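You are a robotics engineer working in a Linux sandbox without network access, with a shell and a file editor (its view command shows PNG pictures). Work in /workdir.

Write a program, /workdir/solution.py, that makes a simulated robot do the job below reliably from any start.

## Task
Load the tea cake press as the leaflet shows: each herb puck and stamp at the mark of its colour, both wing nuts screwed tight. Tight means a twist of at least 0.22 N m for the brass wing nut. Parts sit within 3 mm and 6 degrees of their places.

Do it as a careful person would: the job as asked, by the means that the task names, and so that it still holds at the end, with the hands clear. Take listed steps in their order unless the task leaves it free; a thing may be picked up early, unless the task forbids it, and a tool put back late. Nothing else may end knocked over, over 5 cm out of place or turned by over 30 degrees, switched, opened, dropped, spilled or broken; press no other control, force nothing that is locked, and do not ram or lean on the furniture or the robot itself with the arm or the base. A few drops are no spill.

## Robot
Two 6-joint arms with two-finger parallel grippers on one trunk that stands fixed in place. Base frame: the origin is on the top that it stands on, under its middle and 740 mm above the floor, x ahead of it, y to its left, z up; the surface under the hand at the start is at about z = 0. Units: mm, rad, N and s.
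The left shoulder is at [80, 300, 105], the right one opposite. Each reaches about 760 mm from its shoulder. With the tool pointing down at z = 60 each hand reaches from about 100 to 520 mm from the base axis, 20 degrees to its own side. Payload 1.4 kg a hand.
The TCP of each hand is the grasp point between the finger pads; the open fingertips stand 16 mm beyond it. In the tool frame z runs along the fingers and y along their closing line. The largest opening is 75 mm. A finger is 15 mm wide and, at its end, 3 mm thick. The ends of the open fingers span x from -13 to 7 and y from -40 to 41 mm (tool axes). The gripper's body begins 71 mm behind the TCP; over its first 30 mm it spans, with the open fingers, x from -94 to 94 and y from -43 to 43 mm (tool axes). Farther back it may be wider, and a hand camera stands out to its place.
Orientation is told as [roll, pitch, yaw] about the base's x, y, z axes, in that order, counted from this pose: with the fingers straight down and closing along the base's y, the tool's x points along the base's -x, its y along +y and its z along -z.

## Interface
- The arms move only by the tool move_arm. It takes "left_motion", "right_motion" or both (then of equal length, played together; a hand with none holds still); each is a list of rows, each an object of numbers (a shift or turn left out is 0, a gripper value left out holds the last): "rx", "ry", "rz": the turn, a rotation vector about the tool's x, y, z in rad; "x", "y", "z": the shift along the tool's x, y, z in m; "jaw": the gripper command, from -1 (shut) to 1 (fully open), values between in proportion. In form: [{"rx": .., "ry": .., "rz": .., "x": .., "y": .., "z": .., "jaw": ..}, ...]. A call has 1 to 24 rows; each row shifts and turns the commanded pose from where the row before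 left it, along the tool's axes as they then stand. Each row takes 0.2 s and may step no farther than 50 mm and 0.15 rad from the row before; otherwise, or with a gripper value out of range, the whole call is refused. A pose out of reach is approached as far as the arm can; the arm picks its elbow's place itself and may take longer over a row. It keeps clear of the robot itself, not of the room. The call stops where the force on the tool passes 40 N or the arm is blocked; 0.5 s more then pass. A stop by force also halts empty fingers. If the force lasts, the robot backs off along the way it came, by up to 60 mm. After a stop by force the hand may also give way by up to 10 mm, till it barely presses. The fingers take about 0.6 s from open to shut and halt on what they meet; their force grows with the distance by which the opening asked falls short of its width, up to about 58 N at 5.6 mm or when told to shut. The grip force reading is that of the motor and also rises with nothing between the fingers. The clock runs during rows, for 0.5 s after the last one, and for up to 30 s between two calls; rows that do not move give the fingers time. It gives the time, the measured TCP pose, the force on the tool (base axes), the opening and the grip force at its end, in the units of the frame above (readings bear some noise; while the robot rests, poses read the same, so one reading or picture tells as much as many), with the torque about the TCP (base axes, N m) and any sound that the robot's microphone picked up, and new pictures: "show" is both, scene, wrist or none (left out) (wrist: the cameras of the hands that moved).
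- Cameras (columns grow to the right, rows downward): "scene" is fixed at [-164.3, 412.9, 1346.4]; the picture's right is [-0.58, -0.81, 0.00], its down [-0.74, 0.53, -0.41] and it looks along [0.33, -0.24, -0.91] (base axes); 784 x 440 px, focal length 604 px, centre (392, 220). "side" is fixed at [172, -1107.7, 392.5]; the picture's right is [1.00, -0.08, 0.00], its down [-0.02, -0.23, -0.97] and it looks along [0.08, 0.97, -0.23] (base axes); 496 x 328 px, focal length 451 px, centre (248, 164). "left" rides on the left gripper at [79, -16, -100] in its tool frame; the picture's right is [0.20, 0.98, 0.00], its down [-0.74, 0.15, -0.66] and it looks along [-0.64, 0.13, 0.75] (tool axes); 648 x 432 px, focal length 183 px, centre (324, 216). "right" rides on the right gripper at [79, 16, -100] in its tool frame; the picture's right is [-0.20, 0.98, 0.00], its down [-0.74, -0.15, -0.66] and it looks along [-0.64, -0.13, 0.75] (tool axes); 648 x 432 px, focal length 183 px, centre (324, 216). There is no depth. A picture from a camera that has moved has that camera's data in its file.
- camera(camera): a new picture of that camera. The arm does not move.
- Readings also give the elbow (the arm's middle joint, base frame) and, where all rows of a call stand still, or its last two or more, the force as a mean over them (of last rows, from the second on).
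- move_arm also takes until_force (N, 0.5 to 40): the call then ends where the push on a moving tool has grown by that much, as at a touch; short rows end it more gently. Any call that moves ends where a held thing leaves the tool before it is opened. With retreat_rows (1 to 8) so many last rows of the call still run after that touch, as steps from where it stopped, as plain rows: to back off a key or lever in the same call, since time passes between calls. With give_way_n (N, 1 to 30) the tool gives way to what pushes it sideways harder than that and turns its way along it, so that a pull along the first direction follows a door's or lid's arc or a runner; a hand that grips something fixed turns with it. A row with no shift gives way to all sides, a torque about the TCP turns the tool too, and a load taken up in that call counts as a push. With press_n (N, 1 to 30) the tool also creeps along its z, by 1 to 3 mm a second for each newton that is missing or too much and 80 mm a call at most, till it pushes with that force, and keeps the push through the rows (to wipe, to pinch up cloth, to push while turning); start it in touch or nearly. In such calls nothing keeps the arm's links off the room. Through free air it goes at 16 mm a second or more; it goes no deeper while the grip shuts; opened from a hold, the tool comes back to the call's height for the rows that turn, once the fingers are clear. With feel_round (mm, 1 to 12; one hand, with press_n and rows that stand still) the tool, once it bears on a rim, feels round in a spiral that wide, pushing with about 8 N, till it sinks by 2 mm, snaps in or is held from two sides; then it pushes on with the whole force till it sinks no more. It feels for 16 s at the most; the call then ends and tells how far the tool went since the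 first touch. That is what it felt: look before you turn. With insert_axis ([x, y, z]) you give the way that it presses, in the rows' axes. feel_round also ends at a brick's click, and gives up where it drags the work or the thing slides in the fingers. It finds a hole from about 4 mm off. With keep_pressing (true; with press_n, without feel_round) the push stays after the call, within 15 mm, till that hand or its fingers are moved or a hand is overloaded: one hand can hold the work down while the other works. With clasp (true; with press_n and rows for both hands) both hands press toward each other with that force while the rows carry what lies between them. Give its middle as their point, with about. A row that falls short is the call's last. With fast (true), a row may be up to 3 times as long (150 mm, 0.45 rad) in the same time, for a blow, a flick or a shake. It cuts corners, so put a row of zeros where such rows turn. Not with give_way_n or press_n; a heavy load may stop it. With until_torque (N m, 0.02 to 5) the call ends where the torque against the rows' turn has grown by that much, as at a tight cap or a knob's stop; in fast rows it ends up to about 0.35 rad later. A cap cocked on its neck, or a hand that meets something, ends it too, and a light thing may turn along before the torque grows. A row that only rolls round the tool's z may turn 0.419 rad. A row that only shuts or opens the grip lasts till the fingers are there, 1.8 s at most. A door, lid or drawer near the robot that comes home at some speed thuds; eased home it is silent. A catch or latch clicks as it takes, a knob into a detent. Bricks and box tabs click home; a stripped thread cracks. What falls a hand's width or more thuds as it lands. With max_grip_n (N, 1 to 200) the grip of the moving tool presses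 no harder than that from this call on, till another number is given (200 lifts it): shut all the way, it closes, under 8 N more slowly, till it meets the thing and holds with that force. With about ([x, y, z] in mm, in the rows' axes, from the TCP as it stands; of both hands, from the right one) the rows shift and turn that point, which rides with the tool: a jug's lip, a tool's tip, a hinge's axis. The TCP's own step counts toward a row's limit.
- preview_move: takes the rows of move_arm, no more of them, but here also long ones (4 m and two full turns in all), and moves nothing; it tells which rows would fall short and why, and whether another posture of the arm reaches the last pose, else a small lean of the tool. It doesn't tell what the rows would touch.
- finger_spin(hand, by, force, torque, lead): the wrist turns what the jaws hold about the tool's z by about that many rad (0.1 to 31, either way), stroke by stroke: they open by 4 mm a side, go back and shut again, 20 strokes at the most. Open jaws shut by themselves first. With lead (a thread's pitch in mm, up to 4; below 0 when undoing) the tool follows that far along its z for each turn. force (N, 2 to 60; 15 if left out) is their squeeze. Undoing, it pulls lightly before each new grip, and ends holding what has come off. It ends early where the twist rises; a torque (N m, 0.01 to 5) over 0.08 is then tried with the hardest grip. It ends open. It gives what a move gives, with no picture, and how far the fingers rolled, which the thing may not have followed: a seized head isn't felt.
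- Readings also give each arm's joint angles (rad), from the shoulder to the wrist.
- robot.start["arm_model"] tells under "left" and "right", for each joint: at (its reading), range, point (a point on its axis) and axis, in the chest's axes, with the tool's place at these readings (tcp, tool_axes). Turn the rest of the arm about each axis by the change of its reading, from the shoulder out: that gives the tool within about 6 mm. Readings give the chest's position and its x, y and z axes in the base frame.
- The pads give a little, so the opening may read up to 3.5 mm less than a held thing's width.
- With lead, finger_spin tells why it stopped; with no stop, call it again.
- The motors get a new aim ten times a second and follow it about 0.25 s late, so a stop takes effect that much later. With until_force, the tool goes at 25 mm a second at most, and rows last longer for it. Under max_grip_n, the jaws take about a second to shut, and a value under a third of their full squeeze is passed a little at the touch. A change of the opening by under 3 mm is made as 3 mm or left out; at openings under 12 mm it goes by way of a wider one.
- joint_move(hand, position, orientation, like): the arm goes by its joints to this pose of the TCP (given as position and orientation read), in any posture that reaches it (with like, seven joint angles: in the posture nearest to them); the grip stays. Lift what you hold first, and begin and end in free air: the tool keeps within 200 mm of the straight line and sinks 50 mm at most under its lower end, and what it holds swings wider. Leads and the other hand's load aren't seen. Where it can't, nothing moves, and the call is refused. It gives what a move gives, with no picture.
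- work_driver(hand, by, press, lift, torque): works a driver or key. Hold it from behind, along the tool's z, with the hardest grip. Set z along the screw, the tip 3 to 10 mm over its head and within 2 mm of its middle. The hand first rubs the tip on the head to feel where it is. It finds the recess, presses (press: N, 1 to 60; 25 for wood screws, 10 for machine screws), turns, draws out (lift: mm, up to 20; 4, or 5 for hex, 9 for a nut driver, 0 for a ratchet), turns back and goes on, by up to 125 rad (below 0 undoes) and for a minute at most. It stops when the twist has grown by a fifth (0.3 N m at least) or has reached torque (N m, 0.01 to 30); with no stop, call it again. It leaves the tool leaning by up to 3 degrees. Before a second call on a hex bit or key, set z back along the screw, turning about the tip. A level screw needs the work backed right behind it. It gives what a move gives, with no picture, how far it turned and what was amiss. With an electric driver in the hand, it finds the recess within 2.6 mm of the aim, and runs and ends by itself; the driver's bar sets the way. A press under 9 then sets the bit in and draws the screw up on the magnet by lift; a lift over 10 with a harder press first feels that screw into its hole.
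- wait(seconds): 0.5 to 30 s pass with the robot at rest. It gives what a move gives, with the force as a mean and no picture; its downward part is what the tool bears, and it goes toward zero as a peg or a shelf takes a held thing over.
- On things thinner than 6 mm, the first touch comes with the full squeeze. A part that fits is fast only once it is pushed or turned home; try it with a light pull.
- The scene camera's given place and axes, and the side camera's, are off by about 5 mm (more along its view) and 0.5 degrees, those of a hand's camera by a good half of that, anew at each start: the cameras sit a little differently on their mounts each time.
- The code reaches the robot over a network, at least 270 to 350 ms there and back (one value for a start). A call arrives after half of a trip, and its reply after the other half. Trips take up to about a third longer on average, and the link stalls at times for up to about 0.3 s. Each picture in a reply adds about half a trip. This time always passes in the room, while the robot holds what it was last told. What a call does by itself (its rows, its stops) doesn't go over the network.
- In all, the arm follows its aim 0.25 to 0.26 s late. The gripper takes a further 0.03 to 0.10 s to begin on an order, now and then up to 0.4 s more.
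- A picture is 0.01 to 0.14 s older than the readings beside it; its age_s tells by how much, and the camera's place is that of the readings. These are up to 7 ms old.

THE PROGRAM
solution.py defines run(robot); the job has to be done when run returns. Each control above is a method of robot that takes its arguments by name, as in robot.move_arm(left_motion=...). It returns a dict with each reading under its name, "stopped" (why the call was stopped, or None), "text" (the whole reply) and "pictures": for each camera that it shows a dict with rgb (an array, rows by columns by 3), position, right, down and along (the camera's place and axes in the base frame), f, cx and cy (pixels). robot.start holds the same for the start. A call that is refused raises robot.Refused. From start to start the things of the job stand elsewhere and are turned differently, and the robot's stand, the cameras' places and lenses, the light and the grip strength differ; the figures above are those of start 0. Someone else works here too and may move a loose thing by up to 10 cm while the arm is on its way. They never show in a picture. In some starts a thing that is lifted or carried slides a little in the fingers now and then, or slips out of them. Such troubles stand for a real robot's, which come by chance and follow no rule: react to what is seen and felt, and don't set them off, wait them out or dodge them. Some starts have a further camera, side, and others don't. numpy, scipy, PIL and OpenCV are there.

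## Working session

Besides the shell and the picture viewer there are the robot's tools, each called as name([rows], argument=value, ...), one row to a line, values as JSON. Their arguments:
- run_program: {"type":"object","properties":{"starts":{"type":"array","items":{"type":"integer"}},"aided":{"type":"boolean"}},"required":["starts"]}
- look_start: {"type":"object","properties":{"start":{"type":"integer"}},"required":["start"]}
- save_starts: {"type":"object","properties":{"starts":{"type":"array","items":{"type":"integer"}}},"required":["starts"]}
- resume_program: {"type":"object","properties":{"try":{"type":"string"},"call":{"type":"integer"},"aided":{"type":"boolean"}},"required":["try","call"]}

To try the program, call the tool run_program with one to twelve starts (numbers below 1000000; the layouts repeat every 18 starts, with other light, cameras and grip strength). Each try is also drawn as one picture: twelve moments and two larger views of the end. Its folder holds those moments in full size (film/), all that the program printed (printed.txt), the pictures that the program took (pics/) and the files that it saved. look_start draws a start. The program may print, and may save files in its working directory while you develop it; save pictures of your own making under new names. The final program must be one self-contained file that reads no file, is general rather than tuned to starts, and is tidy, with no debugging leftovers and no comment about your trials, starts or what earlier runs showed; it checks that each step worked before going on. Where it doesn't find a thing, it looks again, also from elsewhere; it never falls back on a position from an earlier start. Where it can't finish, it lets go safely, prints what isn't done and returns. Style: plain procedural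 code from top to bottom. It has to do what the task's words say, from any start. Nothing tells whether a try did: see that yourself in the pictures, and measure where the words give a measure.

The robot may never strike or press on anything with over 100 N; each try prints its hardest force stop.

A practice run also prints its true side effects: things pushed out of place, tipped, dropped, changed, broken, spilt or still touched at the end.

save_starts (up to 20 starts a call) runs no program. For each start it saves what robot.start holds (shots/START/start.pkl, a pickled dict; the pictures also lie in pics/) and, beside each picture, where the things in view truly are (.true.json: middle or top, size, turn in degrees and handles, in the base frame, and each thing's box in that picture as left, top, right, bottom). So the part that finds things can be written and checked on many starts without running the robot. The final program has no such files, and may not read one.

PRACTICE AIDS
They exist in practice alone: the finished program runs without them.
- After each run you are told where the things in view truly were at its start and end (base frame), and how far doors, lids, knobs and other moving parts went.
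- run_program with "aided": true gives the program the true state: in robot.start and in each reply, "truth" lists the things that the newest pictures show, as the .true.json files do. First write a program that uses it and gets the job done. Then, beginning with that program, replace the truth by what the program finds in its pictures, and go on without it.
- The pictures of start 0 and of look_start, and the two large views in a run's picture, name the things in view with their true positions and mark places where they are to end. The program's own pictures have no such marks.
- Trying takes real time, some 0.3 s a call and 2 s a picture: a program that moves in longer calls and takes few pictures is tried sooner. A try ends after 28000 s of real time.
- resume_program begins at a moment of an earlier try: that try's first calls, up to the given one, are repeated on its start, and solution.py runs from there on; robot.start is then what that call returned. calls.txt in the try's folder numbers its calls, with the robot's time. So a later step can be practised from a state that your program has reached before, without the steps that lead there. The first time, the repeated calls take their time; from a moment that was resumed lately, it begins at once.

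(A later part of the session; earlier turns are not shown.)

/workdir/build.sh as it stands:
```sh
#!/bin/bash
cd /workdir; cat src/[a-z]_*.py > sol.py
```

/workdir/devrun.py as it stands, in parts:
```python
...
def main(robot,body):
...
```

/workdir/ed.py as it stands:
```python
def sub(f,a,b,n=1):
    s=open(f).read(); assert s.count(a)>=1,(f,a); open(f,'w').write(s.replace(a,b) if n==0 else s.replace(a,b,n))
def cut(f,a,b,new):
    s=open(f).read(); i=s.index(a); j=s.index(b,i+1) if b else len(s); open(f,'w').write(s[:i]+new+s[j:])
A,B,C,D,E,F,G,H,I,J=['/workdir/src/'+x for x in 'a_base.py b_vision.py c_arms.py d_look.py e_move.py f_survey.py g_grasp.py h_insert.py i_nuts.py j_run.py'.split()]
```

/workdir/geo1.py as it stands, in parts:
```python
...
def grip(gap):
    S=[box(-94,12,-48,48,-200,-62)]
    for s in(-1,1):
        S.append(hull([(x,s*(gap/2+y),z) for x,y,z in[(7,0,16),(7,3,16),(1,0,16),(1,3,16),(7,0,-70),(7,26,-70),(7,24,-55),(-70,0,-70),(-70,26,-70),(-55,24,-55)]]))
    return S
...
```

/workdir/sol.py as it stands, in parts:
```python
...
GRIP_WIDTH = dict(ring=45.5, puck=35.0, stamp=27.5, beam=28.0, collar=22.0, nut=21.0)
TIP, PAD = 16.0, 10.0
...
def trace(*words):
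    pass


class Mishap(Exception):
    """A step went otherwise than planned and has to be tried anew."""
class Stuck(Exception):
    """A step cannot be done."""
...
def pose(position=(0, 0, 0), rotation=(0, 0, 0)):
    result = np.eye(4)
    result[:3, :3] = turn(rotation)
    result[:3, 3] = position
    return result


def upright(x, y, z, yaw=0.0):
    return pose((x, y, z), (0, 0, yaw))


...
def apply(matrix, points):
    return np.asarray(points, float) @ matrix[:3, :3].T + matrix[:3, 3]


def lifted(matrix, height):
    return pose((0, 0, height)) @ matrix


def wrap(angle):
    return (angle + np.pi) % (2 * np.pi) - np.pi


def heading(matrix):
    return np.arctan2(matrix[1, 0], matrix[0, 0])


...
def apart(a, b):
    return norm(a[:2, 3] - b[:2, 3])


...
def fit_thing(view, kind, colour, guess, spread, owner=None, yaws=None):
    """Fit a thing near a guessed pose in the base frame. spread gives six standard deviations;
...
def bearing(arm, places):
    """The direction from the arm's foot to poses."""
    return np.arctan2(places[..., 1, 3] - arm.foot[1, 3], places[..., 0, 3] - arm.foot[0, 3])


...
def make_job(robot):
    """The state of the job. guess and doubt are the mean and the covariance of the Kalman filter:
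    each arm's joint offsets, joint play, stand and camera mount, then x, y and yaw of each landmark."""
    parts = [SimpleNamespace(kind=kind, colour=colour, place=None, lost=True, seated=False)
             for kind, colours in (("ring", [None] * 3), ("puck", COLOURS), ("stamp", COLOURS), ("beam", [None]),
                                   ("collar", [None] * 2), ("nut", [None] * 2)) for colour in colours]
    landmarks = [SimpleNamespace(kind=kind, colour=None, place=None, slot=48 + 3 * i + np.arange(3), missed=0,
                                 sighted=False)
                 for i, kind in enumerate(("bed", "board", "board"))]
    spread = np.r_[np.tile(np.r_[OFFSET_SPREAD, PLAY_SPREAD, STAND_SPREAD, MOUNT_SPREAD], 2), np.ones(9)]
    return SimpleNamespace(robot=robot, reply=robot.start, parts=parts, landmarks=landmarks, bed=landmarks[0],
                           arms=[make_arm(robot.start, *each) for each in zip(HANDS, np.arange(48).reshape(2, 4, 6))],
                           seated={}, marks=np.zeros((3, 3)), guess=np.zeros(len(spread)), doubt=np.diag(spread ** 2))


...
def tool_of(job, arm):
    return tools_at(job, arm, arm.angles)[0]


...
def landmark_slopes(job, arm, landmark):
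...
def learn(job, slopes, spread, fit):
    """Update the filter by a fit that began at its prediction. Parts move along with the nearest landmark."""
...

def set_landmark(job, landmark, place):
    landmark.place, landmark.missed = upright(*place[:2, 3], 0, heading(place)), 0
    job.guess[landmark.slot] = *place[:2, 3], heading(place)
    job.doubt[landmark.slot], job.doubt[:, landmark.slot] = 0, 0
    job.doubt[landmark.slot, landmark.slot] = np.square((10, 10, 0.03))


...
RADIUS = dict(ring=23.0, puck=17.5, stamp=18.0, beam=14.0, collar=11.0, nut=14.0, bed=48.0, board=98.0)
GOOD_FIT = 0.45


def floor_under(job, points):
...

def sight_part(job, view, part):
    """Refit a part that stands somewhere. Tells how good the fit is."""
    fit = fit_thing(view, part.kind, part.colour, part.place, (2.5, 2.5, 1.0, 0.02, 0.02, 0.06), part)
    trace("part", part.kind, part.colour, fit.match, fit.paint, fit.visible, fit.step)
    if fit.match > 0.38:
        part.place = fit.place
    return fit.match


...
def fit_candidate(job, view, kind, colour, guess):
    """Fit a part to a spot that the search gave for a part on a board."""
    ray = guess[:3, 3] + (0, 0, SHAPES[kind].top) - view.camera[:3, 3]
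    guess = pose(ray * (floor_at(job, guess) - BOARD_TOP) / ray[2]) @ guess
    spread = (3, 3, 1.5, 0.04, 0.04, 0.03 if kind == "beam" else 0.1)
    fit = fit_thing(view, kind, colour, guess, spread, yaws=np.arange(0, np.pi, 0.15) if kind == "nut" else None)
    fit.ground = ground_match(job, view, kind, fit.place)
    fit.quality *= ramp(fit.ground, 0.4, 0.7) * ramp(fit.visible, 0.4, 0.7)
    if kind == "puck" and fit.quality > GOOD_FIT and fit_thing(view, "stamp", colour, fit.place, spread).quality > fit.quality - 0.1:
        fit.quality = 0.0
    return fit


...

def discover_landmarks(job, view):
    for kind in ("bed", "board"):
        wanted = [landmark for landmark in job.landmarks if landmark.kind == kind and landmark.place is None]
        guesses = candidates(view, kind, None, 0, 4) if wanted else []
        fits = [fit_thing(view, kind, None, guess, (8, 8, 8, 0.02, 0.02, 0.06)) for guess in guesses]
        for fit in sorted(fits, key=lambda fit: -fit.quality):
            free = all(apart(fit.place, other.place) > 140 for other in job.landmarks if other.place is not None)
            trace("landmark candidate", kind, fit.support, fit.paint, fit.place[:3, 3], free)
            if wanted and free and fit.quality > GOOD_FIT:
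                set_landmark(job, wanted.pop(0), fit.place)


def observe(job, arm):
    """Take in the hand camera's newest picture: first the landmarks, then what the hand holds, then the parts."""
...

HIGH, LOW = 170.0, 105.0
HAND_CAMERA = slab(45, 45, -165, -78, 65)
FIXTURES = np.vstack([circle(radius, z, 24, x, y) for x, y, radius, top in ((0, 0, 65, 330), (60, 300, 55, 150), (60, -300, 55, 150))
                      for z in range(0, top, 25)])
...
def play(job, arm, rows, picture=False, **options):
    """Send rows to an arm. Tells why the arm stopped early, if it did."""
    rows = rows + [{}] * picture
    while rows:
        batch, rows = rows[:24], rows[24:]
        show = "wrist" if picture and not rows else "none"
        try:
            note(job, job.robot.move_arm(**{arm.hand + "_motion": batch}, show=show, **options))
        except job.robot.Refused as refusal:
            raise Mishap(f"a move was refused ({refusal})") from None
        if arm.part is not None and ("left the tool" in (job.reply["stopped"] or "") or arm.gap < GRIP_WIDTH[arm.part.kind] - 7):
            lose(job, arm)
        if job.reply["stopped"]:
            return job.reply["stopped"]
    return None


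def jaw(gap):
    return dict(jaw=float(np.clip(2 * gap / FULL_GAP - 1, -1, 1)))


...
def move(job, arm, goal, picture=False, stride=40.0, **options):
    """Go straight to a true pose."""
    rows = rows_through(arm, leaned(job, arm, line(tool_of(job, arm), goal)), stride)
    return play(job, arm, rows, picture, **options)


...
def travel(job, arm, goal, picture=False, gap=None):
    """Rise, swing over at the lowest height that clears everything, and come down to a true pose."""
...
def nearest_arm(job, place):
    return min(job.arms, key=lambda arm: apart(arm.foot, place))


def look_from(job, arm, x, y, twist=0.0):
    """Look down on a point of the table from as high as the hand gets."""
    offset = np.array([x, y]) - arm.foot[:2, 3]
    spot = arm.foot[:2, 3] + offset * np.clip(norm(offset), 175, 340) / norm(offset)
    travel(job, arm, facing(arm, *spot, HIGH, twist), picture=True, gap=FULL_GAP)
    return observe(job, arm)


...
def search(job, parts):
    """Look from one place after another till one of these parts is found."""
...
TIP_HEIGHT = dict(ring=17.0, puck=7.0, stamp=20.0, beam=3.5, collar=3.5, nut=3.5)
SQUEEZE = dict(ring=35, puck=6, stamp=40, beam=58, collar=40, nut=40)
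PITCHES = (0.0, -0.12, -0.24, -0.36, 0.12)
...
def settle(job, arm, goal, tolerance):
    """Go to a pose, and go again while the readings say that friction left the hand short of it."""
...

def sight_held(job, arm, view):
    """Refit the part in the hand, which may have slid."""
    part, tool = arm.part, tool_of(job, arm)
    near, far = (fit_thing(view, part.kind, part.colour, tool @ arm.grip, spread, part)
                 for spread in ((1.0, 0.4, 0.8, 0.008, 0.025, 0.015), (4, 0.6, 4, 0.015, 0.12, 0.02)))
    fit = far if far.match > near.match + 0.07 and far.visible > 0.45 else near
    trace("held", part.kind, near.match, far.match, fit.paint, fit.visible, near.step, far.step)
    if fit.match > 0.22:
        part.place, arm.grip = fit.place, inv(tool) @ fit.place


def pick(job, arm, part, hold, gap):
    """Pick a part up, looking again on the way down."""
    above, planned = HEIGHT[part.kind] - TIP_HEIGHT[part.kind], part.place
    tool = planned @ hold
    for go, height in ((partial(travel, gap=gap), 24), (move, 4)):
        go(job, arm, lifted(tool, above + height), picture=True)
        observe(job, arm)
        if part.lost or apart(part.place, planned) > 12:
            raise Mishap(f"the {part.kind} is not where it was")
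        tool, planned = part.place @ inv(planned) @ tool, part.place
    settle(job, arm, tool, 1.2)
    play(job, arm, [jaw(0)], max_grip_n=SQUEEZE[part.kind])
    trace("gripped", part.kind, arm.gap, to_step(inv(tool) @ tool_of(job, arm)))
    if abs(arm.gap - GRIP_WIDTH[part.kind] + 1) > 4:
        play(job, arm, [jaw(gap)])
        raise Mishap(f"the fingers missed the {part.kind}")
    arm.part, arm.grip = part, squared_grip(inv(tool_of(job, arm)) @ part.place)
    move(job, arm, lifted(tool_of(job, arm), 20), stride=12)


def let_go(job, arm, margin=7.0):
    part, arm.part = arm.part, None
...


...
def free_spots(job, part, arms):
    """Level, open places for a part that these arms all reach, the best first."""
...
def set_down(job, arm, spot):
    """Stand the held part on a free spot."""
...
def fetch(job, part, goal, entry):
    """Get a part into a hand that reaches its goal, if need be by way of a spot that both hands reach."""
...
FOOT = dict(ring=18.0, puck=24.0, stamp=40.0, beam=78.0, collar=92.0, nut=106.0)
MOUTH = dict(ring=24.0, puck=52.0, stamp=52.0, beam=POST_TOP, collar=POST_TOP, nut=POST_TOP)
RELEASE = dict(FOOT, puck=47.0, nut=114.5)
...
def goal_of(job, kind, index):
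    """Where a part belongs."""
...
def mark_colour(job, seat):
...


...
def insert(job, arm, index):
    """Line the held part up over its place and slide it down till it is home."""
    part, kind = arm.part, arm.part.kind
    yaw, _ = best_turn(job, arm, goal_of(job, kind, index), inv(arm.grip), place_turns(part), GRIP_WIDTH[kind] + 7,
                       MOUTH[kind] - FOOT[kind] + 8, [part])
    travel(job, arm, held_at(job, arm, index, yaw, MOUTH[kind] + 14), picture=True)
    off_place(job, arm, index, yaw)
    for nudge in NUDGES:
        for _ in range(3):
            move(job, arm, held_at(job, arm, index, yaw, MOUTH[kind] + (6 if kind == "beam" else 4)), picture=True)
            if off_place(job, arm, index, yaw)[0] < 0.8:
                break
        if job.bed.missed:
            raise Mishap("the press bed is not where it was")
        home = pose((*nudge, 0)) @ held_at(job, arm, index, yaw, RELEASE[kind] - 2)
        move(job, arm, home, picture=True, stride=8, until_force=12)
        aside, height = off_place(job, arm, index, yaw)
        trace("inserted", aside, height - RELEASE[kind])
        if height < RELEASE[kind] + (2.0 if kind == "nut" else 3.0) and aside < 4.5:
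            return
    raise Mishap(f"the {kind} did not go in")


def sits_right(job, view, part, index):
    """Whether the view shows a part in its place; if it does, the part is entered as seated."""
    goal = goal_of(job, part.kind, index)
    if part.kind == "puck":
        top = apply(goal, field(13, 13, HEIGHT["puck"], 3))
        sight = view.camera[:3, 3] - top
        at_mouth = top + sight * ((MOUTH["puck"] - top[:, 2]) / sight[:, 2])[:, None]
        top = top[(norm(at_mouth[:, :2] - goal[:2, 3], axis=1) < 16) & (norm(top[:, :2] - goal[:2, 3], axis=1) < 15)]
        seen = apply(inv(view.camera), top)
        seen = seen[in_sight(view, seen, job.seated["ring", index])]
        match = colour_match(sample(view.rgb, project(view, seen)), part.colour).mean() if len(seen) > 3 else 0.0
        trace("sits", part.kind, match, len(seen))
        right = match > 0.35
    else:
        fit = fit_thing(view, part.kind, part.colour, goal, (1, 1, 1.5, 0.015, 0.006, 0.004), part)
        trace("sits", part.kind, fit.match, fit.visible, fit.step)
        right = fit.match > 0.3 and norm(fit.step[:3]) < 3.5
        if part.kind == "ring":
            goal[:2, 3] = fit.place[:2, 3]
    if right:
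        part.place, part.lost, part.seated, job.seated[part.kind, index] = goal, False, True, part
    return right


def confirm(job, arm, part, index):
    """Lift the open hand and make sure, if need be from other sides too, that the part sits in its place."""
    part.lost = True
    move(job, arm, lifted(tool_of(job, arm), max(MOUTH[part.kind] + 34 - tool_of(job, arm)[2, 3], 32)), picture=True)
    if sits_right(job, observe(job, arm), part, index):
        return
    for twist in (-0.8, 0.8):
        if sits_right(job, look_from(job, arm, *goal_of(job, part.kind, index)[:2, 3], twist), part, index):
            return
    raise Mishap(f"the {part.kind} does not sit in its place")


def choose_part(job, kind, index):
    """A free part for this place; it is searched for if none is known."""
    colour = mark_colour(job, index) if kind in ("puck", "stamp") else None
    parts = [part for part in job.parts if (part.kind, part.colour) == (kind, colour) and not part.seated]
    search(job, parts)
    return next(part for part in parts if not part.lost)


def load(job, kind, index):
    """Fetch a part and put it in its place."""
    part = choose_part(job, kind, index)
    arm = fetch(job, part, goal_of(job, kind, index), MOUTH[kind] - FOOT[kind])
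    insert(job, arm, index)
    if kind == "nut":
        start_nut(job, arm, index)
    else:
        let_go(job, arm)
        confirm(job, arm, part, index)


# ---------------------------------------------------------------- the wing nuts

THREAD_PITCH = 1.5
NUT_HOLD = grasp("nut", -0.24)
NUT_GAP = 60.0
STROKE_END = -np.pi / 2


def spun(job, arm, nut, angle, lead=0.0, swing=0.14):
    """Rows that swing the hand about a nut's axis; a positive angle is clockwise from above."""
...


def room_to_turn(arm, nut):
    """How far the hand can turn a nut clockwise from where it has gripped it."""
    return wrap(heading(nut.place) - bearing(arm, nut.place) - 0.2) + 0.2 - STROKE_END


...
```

```bash
cd /workdir; cat > e1.py <<'EOF'
from ed import *
# out of reach ends a call
sub(E,'''        if job.reply["stopped"]:
            return job.reply["stopped"]
    return None''','''        if job.reply["stopped"] or OUT_OF_REACH in job.reply["text"]:
            return job.reply["stopped"] or OUT_OF_REACH
    return None''')
sub(E,'HIGH, LOW = 170.0, 105.0\n','HIGH, LOW = 170.0, 105.0\nOUT_OF_REACH = "out of reach"\n')
# landmarks that were missed are searched for anew
sub(C,'''place=None, slot=48 + 3 * i + np.arange(3), missed=0,
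                                 sighted=False)''','''place=None, slot=48 + 3 * i + np.arange(3), missed=True,
                                 sighted=False)''')
sub(C,'''def set_landmark(job, landmark, place):
    landmark.place, landmark.missed = upright(*place[:2, 3], 0, heading(place)), 0
''','''def set_landmark(job, landmark, place):
    place = upright(*place[:2, 3], 0, heading(place))
    for part in job.seated.values() if landmark is job.bed else ():
        part.place = place @ inv(landmark.place) @ part.place
    landmark.place, landmark.missed = place, False
''')
sub(D,'''def discover_landmarks(job, view):
''','''def discover_landmarks(job, view):
    """Search a view for the bed and the boards, as far as they are not known or were not where they should be."""
''')
sub(D,'landmark.kind == kind and landmark.place is None]','landmark.kind == kind and landmark.missed]')
sub(D,'free = all(apart(fit.place, other.place) > 140 for other in job.landmarks if other.place is not None)','free = all(other.missed or apart(fit.place, other.place) > 140 for other in job.landmarks)')
# touch
sub(D,'''def sight_part(job, view, part):''','''def feel_height(job, arm, point, rise):
    """Correct the filter by a touch which shows that a point of the bed lies higher than was thought."""
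    slopes = landmark_slopes(job, arm, job.bed)
    spread = slopes @ job.doubt @ slopes.T + 1e-6 * np.eye(6)
    x, y, _ = apply(inv(job.bed.place), point)
    up = np.array([0, 0, 1, y, -x, 0])
    learn(job, slopes, spread, SimpleNamespace(step=spread @ up * rise / (up @ spread @ up + 0.5), information=np.outer(up, up) / 0.5))


def sight_part(job, view, part):''')
sub(G,'SQUEEZE = dict(ring=35, puck=6, stamp=40, beam=58, collar=40, nut=40)','SQUEEZE = dict(ring=35, puck=6, stamp=40, beam=58, collar=50, nut=58)')
cut(G,'def sight_held','def pick(','''def sight_held(job, arm, view):
    """Refit the part in the hand, which may have slid or swivelled between the pads."""
    part, tool = arm.part, tool_of(job, arm)
    fit = fit_thing(view, part.kind, part.colour, tool @ arm.grip, (1.0, 0.4, 0.8, 0.008, 0.025, 0.015), part)
    trace("held", part.kind, fit.match, fit.paint, fit.visible, fit.step)
    for swivel in (0.0, 0.25, -0.25, 0.5, -0.5):
        guess = tool @ pose((0, 0, PAD), (0, swivel, 0)) @ pose((0, 0, -PAD)) @ arm.grip
        other = fit_thing(view, part.kind, part.colour, guess, (4, 0.6, 4, 0.015, 0.12, 0.02), part)
        if other.match > fit.match + 0.07 and other.visible > 0.45:
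            fit = other
            trace("slid", swivel, fit.match, fit.step)
        if fit.match > 0.33:
            break
    if fit.match > 0.22:
        part.place, arm.grip = fit.place, inv(tool) @ fit.place


''')
sub(H,'''            return
    raise Mishap(f"the {kind} did not go in")''','''            return
        if stopped and abs(height - MOUTH[kind]) < 8:
            feel_height(job, arm, part.place[:3, 3], height - MOUTH[kind])
    raise Mishap(f"the {kind} did not go in")''')
sub(H,'        move(job, arm, home, picture=True, stride=8, until_force=12)\n','        stopped = move(job, arm, home, picture=True, stride=8, until_force=12)\n')
sub(H,'''    right = fit.match > 0.3 and norm(fit.step[:3]) < 3.5
        if part.kind == "ring":
            goal[:2, 3] = fit.place[:2, 3]''','''    right = fit.match > 0.3 and norm(fit.step[:3]) < 3.5
        if part.kind == "ring":
            goal = goal @ pose((*fit.step[:2] * min(1.6 / norm(fit.step[:2]), 1), 0))''')
cut(H,'def choose_part',None,'''def load(job, kind, index):
    """Fetch a part and put it in its place, unless it has slipped into that place already."""
    colour = mark_colour(job, index) if kind in ("puck", "stamp") else None
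    parts = [part for part in job.parts if (part.kind, part.colour) == (kind, colour) and not part.seated]
    goal = goal_of(job, kind, index)
    for part in parts:
        if part.lost and part.place is not None and apart(part.place, goal) < 30 \\
                and seen_in_place(job, nearest_arm(job, goal), part, index):
            return
    search(job, parts)
    part = next(part for part in parts if not part.lost)
    arm = fetch(job, part, goal, MOUTH[kind] - FOOT[kind])
    insert(job, arm, index)
    if kind == "nut":
        start_nut(job, arm, index)
    else:
        release(job, arm, index)
''')
cut(H,'def confirm','def load','''def seen_in_place(job, arm, part, index):
    """Look at a part's place from one side after another till it shows there."""
    return any(sits_right(job, look_from(job, arm, *goal_of(job, part.kind, index)[:2, 3], twist), part, index)
               for twist in (-0.8, 0.8))


def release(job, arm, index):
    """Let go, lift the hand and make sure that the part sits in its place."""
    part = arm.part
    let_go(job, arm)
    part.lost = True
    move(job, arm, lifted(tool_of(job, arm), max(MOUTH[part.kind] + 34 - tool_of(job, arm)[2, 3], 32)), picture=True)
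    if not (sits_right(job, observe(job, arm), part, index) or seen_in_place(job, arm, part, index)):
        raise Mishap(f"the {part.kind} does not sit in its place")


''')
sub(H,'''    goal = goal_of(job, part.kind, index)
    if part.kind == "puck":''','''    goal = goal_of(job, part.kind, index)
    if part.kind == "nut":
        goal = lifted(goal, RELEASE["nut"] - FOOT["nut"])
    if part.kind == "puck":''')
sub(H,'''(1, 1, 1.5, 0.015, 0.006, 0.004), part)''','''(1, 1, 1.5, 0.015, 0.006, 0.1 if yaws else 0.004), part, yaws)''')
sub(H,'''    else:
        fit = fit_thing(view, part.kind, part.colour, goal,''','''    else:
        yaws = NUT_TURNS if part.kind == "nut" else None
        fit = fit_thing(view, part.kind, part.colour, goal,''')
sub(H,'''    if right:
        part.place''','''        if part.kind == "nut":
            goal = upright(*fit.place[:3, 3], heading(fit.place))
    if right:
        part.place''')
sub(D,'yaws=np.arange(0, np.pi, 0.15) if kind == "nut" else None','yaws=NUT_TURNS if kind == "nut" else None')
sub(D,'GOOD_FIT = 0.45\n','GOOD_FIT = 0.45\nNUT_TURNS = tuple(np.arange(0, np.pi, 0.13))\n')
sub(C,'place=None, lost=True, seated=False)','place=None, lost=True, seated=False, turned=0.0)')
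cut(I,'def room_to_turn',None,'''def twist_of(arm, tool):
    """How far the hand is turned, anticlockwise from above, from facing away from the arm's foot."""
    return wrap(heading(tool) + np.pi - bearing(arm, tool))


def room_to_turn(job, arm):
    return twist_of(arm, tool_of(job, arm)) - STROKE_END


def turn_nut(job, arm, nut, angle, rows_before=(), swing=0.14, **options):
    """Turn the gripped nut. Tells whether the twist stopped it."""
    before = twist_of(arm, tool_of(job, arm))
    play(job, arm, [*rows_before, *spun(job, arm, nut, angle, THREAD_PITCH, swing)], **options)
    turned = before - twist_of(arm, tool_of(job, arm))
    nut.place = nut.place @ upright(0, 0, -THREAD_PITCH * turned / (2 * np.pi), -turned)
    nut.turned += turned
    if abs(arm.gap - GRIP_WIDTH["nut"] + 1.5) > 3:
        raise Mishap("the fingers missed the hub of the nut")
    return bool(job.reply["stopped"])


def nut_hold(arm, nut):
    """The tool's pose for the one of the two grips on a nut's hub that allows the longer stroke."""
    ahead = (heading(nut.place) - bearing(arm, nut.place) - STROKE_END - 0.3) % np.pi + STROKE_END + 0.3
    return upright(*nut.place[:3, 3], bearing(arm, nut.place) + ahead) @ NUT_HOLD


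def sight_nut(job, arm, nut):
    """Find the height and the turn of a nut on its post in the newest picture."""
    view = observe(job, arm)
    for yaws in (None, NUT_TURNS):
        fit = fit_thing(view, "nut", None, nut.place, (1.5, 1.5, 1.2, 0.004, 0.004, 0.1), nut, yaws)
        trace("nut", fit.match, fit.step, (inv(job.bed.place) @ fit.place)[:3, 3], nut.turned / np.pi)
        if fit.match > 0.35:
            nut.place = upright(*fit.place[:3, 3], heading(fit.place))
            return
    raise Mishap("the nut is not seen on its post")


def swing_back(job, arm, nut):
    """Let go of the nut and swing back round it to the next grip."""
    play(job, arm, [jaw(NUT_GAP)])
    for _ in range(3):
        angle = twist_of(arm, tool_of(job, arm)) - twist_of(arm, nut_hold(arm, nut))
        if not play(job, arm, spun(job, arm, nut, angle, swing=0.4), picture=True, fast=True):
            return sight_nut(job, arm, nut)
    raise Mishap("the hand could not swing back round the nut")


def reach_nut(job, arm, nut):
    """Bring the open fingers round a nut on its post."""
    travel(job, arm, lifted(nut_hold(arm, nut), 22), picture=True, gap=NUT_GAP)
    sight_nut(job, arm, nut)
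    travel(job, arm, nut_hold(arm, nut), picture=True)
    sight_nut(job, arm, nut)


def stroke(job, arm, nut, most, torque, force=25):
    """Grip the hub and turn it by half a turn at most. Tells whether the twist rose by the torque."""
    hold = nut_hold(arm, nut)
    if abs(twist_of(arm, tool_of(job, arm)) - twist_of(arm, hold)) > 1:
        swing_back(job, arm, nut)
        hold = nut_hold(arm, nut)
    settle(job, arm, hold, 1.5)
    quick = torque < 0.2
    return turn_nut(job, arm, nut, min(room_to_turn(job, arm), most), [jaw(0)], 0.29 if quick else 0.1,
                    max_grip_n=force, until_torque=torque, fast=quick)


def start_nut(job, arm, index):
    """Press the held nut lightly on its post and turn it onto the thread."""
    nut = arm.part
    move(job, arm, lifted(tool_of(job, arm), -1.5))
    nut.place, nut.turned = tool_of(job, arm) @ arm.grip, 0.0
    turn_nut(job, arm, nut, max(room_to_turn(job, arm), 0.3), until_torque=0.25)
    arm.part, nut.seated, job.seated["nut", index] = None, True, nut
    nut.place = upright(*nut.place[:3, 3], heading(nut.place))
    swing_back(job, arm, nut)


def hand_at(job, nut):
    """The nearest arm, with its open fingers round a nut."""
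    arm = nearest_arm(job, nut.place)
    if norm(apply(tool_of(job, arm), (0, 0, PAD)) - apply(nut.place, (0, 0, 9))) > 8:
        reach_nut(job, arm, nut)
    return arm


def run_down(job, index):
    """Screw a nut down till it is just short of its collar, so that it does not lever the beam."""
    nut = job.seated["nut", index]
    arm = hand_at(job, nut)
    while nut.turned < FREE_TURNING - 0.5:
        snug = stroke(job, arm, nut, FREE_TURNING - nut.turned, 0.15)
        swing_back(job, arm, nut)
        if snug:
            break


def tighten(job, index, torque):
    """Turn a nut till the wrist reads this twist. Gives how far it had to be turned."""
    nut = job.seated["nut", index]
    arm, before = hand_at(job, nut), nut.turned
    for _ in range(12):
        twist = 0.0
        if stroke(job, arm, nut, np.pi, 0.21, 58):
            while twist < torque and room_to_turn(job, arm) > -0.25:
                turn_nut(job, arm, nut, 0.05)
                twist = job.reply[arm.hand + "_moment"][2]
                trace("M", twist, nut.turned / np.pi)
        swing_back(job, arm, nut)
        if twist >= torque:
            return nut.turned - before
    raise Mishap("the nut does not get tight")
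''')
sub(I,'STROKE_END = -np.pi / 2\n','STROKE_END = -np.pi / 2\nFREE_TURNING = 11 * np.pi\n')
open(J,'w').write('''

# ---------------------------------------------------------------- the job

def clear_hands(job):
    """Stand aside what a hand holds, and open and lift the hands."""
    for arm in job.arms:
        if arm.part is not None:
            spots = free_spots(job, arm.part, [arm])
            if not spots:
                raise Stuck(f"there is no room to set the {arm.part.kind} down")
            set_down(job, arm, spots[0])
        elif tool_of(job, arm)[2, 3] < HIGH - 10:
            if job.reply[arm.hand + "_grasp_force"] > 3:
                play(job, arm, [jaw(arm.gap + 12)])
            move(job, arm, lifted(tool_of(job, arm), min(HIGH - tool_of(job, arm)[2, 3], 60)))


def recover(job):
    """Get ready to begin a step anew."""
    clear_hands(job)
    if job.bed.missed:
        arm = nearest_arm(job, job.bed.place)
        discover_landmarks(job, look_from(job, arm, *job.bed.place[:2, 3]))
        look_from(job, arm, *job.bed.place[:2, 3])


def persist(job, step, *arguments):
    """Do a step, beginning anew after each mishap."""
    for attempt in range(7):
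        try:
            if attempt:
                recover(job)
            return step(job, *arguments)
        except Mishap as mishap:
            print(f"Mishap at {job.reply['clock']:.0f} s: {mishap}.")
            trace("MISHAP", mishap)
    raise Stuck("the same step went wrong seven times")


def list_steps():
    """The leaflet's steps: (what is done, the function, its arguments)."""
    steps = [("finding the parts", survey, ())]
    for kind, count in (("ring", 3), ("puck", 3), ("stamp", 3), ("beam", 1), ("collar", 2)):
        steps += [(f"placing {kind} {index + 1}", load, (kind, index)) for index in range(count)]
    for index in range(2):
        steps += [(f"placing nut {index + 1}", load, ("nut", index)), (f"running nut {index + 1} down", run_down, (index,))]
    for index, torque in TIGHTENING:
        steps.append((f"tightening nut {index + 1} to {torque} N m", tighten, (index, torque)))
    return steps


TIGHTENING = ((1, 0.25), (0, 0.42), (1, 0.42), (0, 0.42))


def do_job(job):
    steps = list_steps()
    try:
        while steps:
            trace("STEP", steps[0][0], job.reply["clock"])
            persist(job, steps[0][1], *steps[0][2])
            steps.pop(0)
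        print("The press is loaded and both wing nuts are tight.")
    except Stuck as reason:
        print(f"Stopped: {reason}. Not done: {', '.join(step[0] for step in steps)}.")
    try:
        persist(job, clear_hands)
        for arm in job.arms:
            persist(job, park, arm)
    except Stuck as reason:
        print(f"The hands could not be taken aside: {reason}.")


def run(robot):
    do_job(make_job(robot))
''')
EOF
python e1.py && ./build.sh && python -c "import sol" && cat > solution.py <<'EOF'
import sys
sys.path.insert(0,'/workdir')
import devrun,sol,dev
from sol import *
def body(job):
    arm=job.arms[0]
    for p in job.parts:
        if not hasattr(p,'turned'): p.turned=0.0
    swing_back(job,arm,job.seated['nut',0])
    persist(job,run_down,0)
    persist(job,load,'nut',1)
    persist(job,run_down,1)
    for i,limit in ((1,.25),(0,.42),(1,.42),(0,.42),(1,.6),(0,1.0)):
        sol.trace('STEP',i,limit)
        sol.trace('turned',tighten(job,i,limit))
def run(robot): devrun.main(robot,body)
EOF
echo "014_start1 168" > resume.txt
```

```text
(no output)
```

resume_program(try="014_start1", call=168, aided=true)

```text
start 1: the program ran to its end; ended at 930 s after 268 calls; force stops 0; side effects: none; picture: runs/015_start1/film.png
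truly, at the start (base frame, mm): press bed middle [317.0, 130.0, 59.0], turned -160.0 degrees; mould ring middle [298.0, 506.0, 25.0], turned -114.0 degrees; hawthorn puck middle [304.0, 339.0, 16.0], turned 67.0 degrees; red stamp middle [366.0, -141.0, 27.0], turned 35.0 degrees; mould ring middle [265.0, 430.0, 25.0], turned -114.0 degrees; chrysanthemum puck middle [363.0, 477.0, 16.0], turned -114.0 degrees; yellow stamp middle [398.0, -237.0, 27.0], turned -37.0 degrees; mould ring middle [231.0, 354.0, 25.0], turned -114.0 degrees; mint puck middle [330.0, 402.0, 16.0], turned -114.0 degrees; green stamp middle [366.0, -80.0, 27.0], turned -145.0 degrees; press beam middle [386.0, 376.0, 15.0], turned -114.0 degrees; black collar middle [220.0, -98.0, 15.0], turned 153.0 degrees; black collar middle [313.0, -162.0, 15.0], turned 63.0 degrees; brass wing nut middle [276.0, -81.0, 20.0], turned 73.0 degrees; brass wing nut middle [327.0, -228.0, 20.0], turned 169.0 degrees; mould board middle [320.0, 406.0, 6.0], turned -114.0 degrees
truly, at the end (base frame, mm): press bed middle [317.0, 131.0, 59.0], turned -161.0 degrees; mould ring middle [317.0, 131.0, 35.0], turned 81.0 degrees; red stamp middle [368.0, 150.0, 59.0], turned 63.0 degrees; mould ring middle [368.0, 149.0, 35.0], turned 100.0 degrees; yellow stamp middle [318.0, 132.0, 59.0], turned 24.0 degrees; mould ring middle [266.0, 112.0, 35.0], turned -119.0 degrees; green stamp middle [266.0, 112.0, 59.0], turned 115.0 degrees; press beam middle [318.0, 130.0, 85.0], turned -161.0 degrees; black collar middle [413.0, 164.0, 99.0], turned 157.0 degrees; black collar middle [221.0, 97.0, 98.0], turned 44.0 degrees; brass wing nut middle [413.0, 165.0, 118.0], turned -159.0 degrees; brass wing nut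 middle [221.0, 96.0, 117.0], turned 169.0 degrees; press leaflet middle [582.0, -9.0, 133.0], turned -95.0 degrees; stamp board middle [316.0, -165.0, 6.0], turned -78.0 degrees; mould board middle [320.0, 406.0, 6.0], turned -114.0 degrees
calls 436 pics 55 real 882 s clock 930.2
```

```bash
cd /workdir; grep -v "candidate\| part \| landmark \|TRUTH coll" runs/015_start1/trace.txt | awk '/^2[0-4][0-9] |^25[0-9]/' | grep -n "" | cut -c1-170 | sed -n '/plans/,$p' | head -60; grep " M \|STEP\|turned\|MISHAP" runs/015_start1/trace.txt | awk '{ if ($2=="M") printf "%s:%s@%s ", $1,$3,$4; else print "\n"$0}'
```

```text
42:217 plans [np.float64(inf), np.float64(3.1)]
43:218 > move_arm right 10  [325.8 -228.0 72.9] F [-0.5 -0.1 1.1] Mz 0.01 gap 39.20 0.00 
44:219 > move_arm right 2  [324.1 -227.7 50.9] F [-0.7 0.5 1.2] Mz 0.01 gap 39.20 0.00 
45:220 > move_arm right 2  [323.7 -227.7 25.6] F [0.3 0.2 0.6] Mz 0.01 gap 39.20 0.10 
46:221 > move_arm right 1 {'max_grip_n': 58} [323.3 -227.6 25.3] F [-0.4 0.2 0.5] Mz -0.02 gap 18.60 57.40 
47:221 gripped nut 18.60 [0.9 -0.4 0.8 | 0.1 0.0 -0.1]
48:222 > move_arm right 2  [323.9 -228.1 44.6] F [0.1 1.3 -3.0] Mz -0.01 gap 18.60 58.20 
49:223 > move_arm left 12  [248.8 338.0 170.1] F [1.6 0.1 0.1] Mz -0.04 gap 59.80 0.10 
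50:224 > move_arm right 22  [222.7 95.4 149.1] F [1.5 5.0 1.4] Mz -0.01 gap 18.60 58.10 
51:224 TRUTH nut [99.5 -4.3 128.0] tilt 1 yaw -111.00
52:224 held nut 0.38 1.00 0.67 [-0.1 0.1 0.2 | -0.1 -0.4 0.1]
53:224 ERR [3.1 0.7 23.9 | -0.9 0.1 -0.2]
54:225 > move_arm right 2  [223.4 92.1 140.8] F [1.7 4.4 0.4] Mz -0.05 gap 18.60 57.40 
55:225 TRUTH nut [100.6 -1.5 120.0] tilt 1 yaw -111.00
56:225 held nut 0.40 1.00 0.67 [0.1 0.0 -0.1 | -0.1 -0.1 -0.2]
57:225 ERR [0.8 0.2 15.6 | -0.4 -0.0 -0.0]
58:226 > move_arm right 2  [223.2 90.9 141.4] F [0.6 2.0 -0.8] Mz -0.01 gap 18.60 57.80 
59:226 TRUTH nut [100.9 -0.5 120.0] tilt 1 yaw -111.00
60:226 held nut 0.43 1.00 0.67 [0.0 0.0 -0.1 | -0.1 0.1 -0.2]
61:226 ERR [0.0 0.1 15.6 | -0.1 0.3 -0.4]
62:227 > move_arm right 3 {'until_force': 12} [222.5 90.4 134.7] F [0.8 3.3 3.3] Mz 0.02 gap 18.60 58.10 
63:227 TRUTH nut [102.2 0.1 115.0] tilt 0 yaw -110.00
64:227 held nut 0.49 1.00 0.67 [-0.3 -0.0 0.2 | -0.2 0.1 -0.0]
65:227 ERR [-0.6 0.7 9.5 | 0.0 -0.2 -0.0]
66:227 inserted 0.94 1.05
67:228 > move_arm right 1  [222.6 90.3 134.2] F [0.9 3.7 6.3] Mz -0.02 gap 18.60 58.00 
68:228 TRUTH nut [102.2 0.1 114.0] tilt 0 yaw -110.00
69:229 > move_arm right 13 {'until_torque': 0.25} [219.5 94.3 133.9] F [2.6 6.6 7.7] Mz 0.09 gap 19.00 58.30 
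70:229 TRUTH nut [102.2 0.1 114.0] tilt 0 yaw 157.00
71:230 > move_arm right 1  [218.7 94.5 133.9] F [-1.4 -0.1 -0.7] Mz -0.02 gap 59.70 0.00 
72:230 TRUTH nut [102.2 0.1 114.0] tilt 0 yaw 157.00
73:231 > move_arm right 10 {'fast': True} [229.3 89.0 131.3] F [0.6 2.8 0.7] Mz -0.01 gap 59.70 0.00 
74:231 TRUTH nut [102.2 0.1 114.0] tilt 0 yaw 157.00
75:231 nut 0.64 [0.6 0.9 0.3 | -0.1 0.0 0.9] [101.7 -0.1 115.1] 0.52
76:232 > move_arm right 24  [262.7 -338.6 168.5] F [2.0 -0.1 1.0] Mz 0.05 gap 59.70 0.00 
77:233 > move_arm right 2  [252.2 -347.2 169.5] F [3.3 -0.3 1.4] Mz -0.04 gap 59.70 0.00 
78:234 > move_arm left 12  [218.4 92.1 157.8] F [0.3 -0.2 1.1] Mz -0.01 gap 59.80 0.00 
79:234 TRUTH nut [102.2 0.1 114.0] tilt 0 yaw 157.00
80:234 nut 0.65 [-0.6 -0.5 -0.4 | 0.0 -0.0 0.7] [102.4 -0.2 114.6] 0.52
81:235 > move_arm left 4  [217.2 92.1 137.1] F [1.2 -1.7 1.6] Mz 0.01 gap 59.80 0.20 
82:235 TRUTH nut [102.2 0.1 114.0] tilt 0 yaw 157.00
83:235 nut 0.63 [0.4 0.1 -0.4 | -0.0 0.0 -1.0] [102.0 0.0 114.2] 0.52
84:236 > move_arm left 1  [217.0 90.5 136.6] F [-0.7 -1.5 -0.9] Mz 0.04 gap 59.80 0.20 
85:236 TRUTH nut [102.2 0.1 114.0] tilt 0 yaw 157.00
86:237 > move_arm left 9 {'max_grip_n': 25, 'until_torque': 0.15, 'fast': True} [221.1 89.2 135.8] F [2.0 -1.8 1.1] Mz 0.04 gap 19.00 23.00 
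87:237 TRUTH nut [102.2 0.1 114.0] tilt 0 yaw 39.00
88:238 > move_arm left 1  [221.0 88.7 135.7] F [0.1 0.2 -0.1] Mz -0.03 gap 59.50 0.00 
89:238 TRUTH nut [102.2 0.1 114.0] tilt 0 yaw 39.00
90:239 > move_arm left 10 {'fast': True} [217.2 88.8 135.3] F [-0.2 1.9 -1.8] Mz -0.03 gap 59.50 0.00 
91:239 TRUTH nut [102.2 0.1 114.0] tilt 0 yaw 39.00
92:239 nut 0.55 [0.2 -0.3 0.6 | 0.0 -0.0 1.4] [102.3 -0.2 114.3] 1.18
93:240 > move_arm left 1  [215.9 88.4 135.5] F [-0.7 2.3 -1.2] Mz 0.00 gap 59.50 0.10 
94:240 TRUTH nut [102.2 0.1 114.0] tilt 0 yaw 39.00
95:241 > move_arm left 13 {'max_grip_n': 25, 'until_torque': 0.15, 'fast': True} [220.8 88.7 134.6] F [-2.0 1.2 -0.1] Mz 0.04 gap 19.00 23.00 
96:241 TRUTH nut [102.2 0.1 113.0] tilt 0 yaw -140.00
97:242 > move_arm left 1  [221.6 88.4 134.4] F [-1.1 2.1 -1.2] Mz 0.02 gap 60.30 0.00 
98:242 TRUTH nut [102.2 0.1 113.0] tilt 0 yaw -140.00
99:243 > move_arm left 10 {'fast': True} [217.9 89.3 135.0] F [1.1 -1.8 1.4] Mz -0.01 gap 60.30 0.00 
100:243 TRUTH nut [102.2 0.1 113.0] tilt 0 yaw -140.00
101:243 nut 0.49 [0.4 0.2 -0.3 | -0.1 -0.0 1.0] [102.0 -0.5 113.3] 2.18

279 STEP 1 0.25
291:0.19@12.52 292:0.42@12.53 
294 turned 4.81

294 STEP 0 0.42
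299:0.25@11.39 300:0.22@11.40 301:0.16@11.42 302:0.21@11.43 303:0.19@11.45 304:0.23@11.47 305:0.20@11.48 310:0.23@11.50 311:0.27@11.51 312:0.21@11.53 313:0.26@11.55 314:0.24@11.56 315:0.27@11.58 316:0.33@11.59 317:0.26@11.61 318:0.38@11.63 319:0.28@11.64 320:0.37@11.66 321:0.28@11.67 322:0.25@11.69 323:0.34@11.70 324:0.20@11.72 325:0.32@11.73 326:0.37@11.75 327:0.30@11.77 328:0.33@11.78 329:0.26@11.80 330:0.29@11.81 331:0.33@11.83 332:0.35@11.85 333:0.32@11.86 334:0.38@11.88 335:0.34@11.89 336:0.35@11.91 337:0.42@11.92 
339 turned 2.90

339 STEP 1 0.42
344:0.26@12.54 345:0.46@12.55 
347 turned 0.06

347 STEP 0 0.42
352:0.15@11.94 353:0.32@11.95 354:0.35@11.96 355:0.38@11.98 356:0.33@11.99 357:0.37@12.01 358:0.36@12.03 359:0.39@12.04 360:0.44@12.06 
362 turned 0.42

362 STEP 1 0.60
367:0.27@12.56 368:0.51@12.57 369:0.68@12.58 
371 turned 0.09

371 STEP 0 1.00
376:0.35@12.07 377:0.43@12.08 378:0.38@12.09 379:0.42@12.11 380:0.50@12.12 381:0.39@12.14 382:0.45@12.16 383:0.43@12.17 384:0.46@12.19 385:0.46@12.20 386:0.43@12.22 387:0.46@12.24 388:0.56@12.25 389:0.49@12.27 390:0.45@12.28 391:0.47@12.30 392:0.56@12.32 393:0.44@12.33 394:0.59@12.35 395:0.62@12.36 396:0.51@12.38 397:0.50@12.40 398:0.50@12.41 399:0.54@12.43 400:0.48@12.44 401:0.51@12.46 402:0.54@12.48 403:0.57@12.49 404:0.52@12.51 409:0.19@12.52 410:0.42@12.53 411:0.44@12.54 412:0.56@12.56 413:0.48@12.57 414:0.54@12.59 415:0.45@12.60 416:0.56@12.62 417:0.55@12.64 418:0.73@12.65 419:0.57@12.67 420:0.45@12.69 421:0.46@12.70 422:0.50@12.72 423:0.58@12.73 424:0.44@12.75 425:0.76@12.76 426:0.88@12.77 427:0.84@12.79 428:0.77@12.80 429:0.72@12.82 430:0.62@12.84 431:0.58@12.86 432:0.53@12.87 433:0.89@12.88 434:1.20@12.88 
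436 turned 2.59
```

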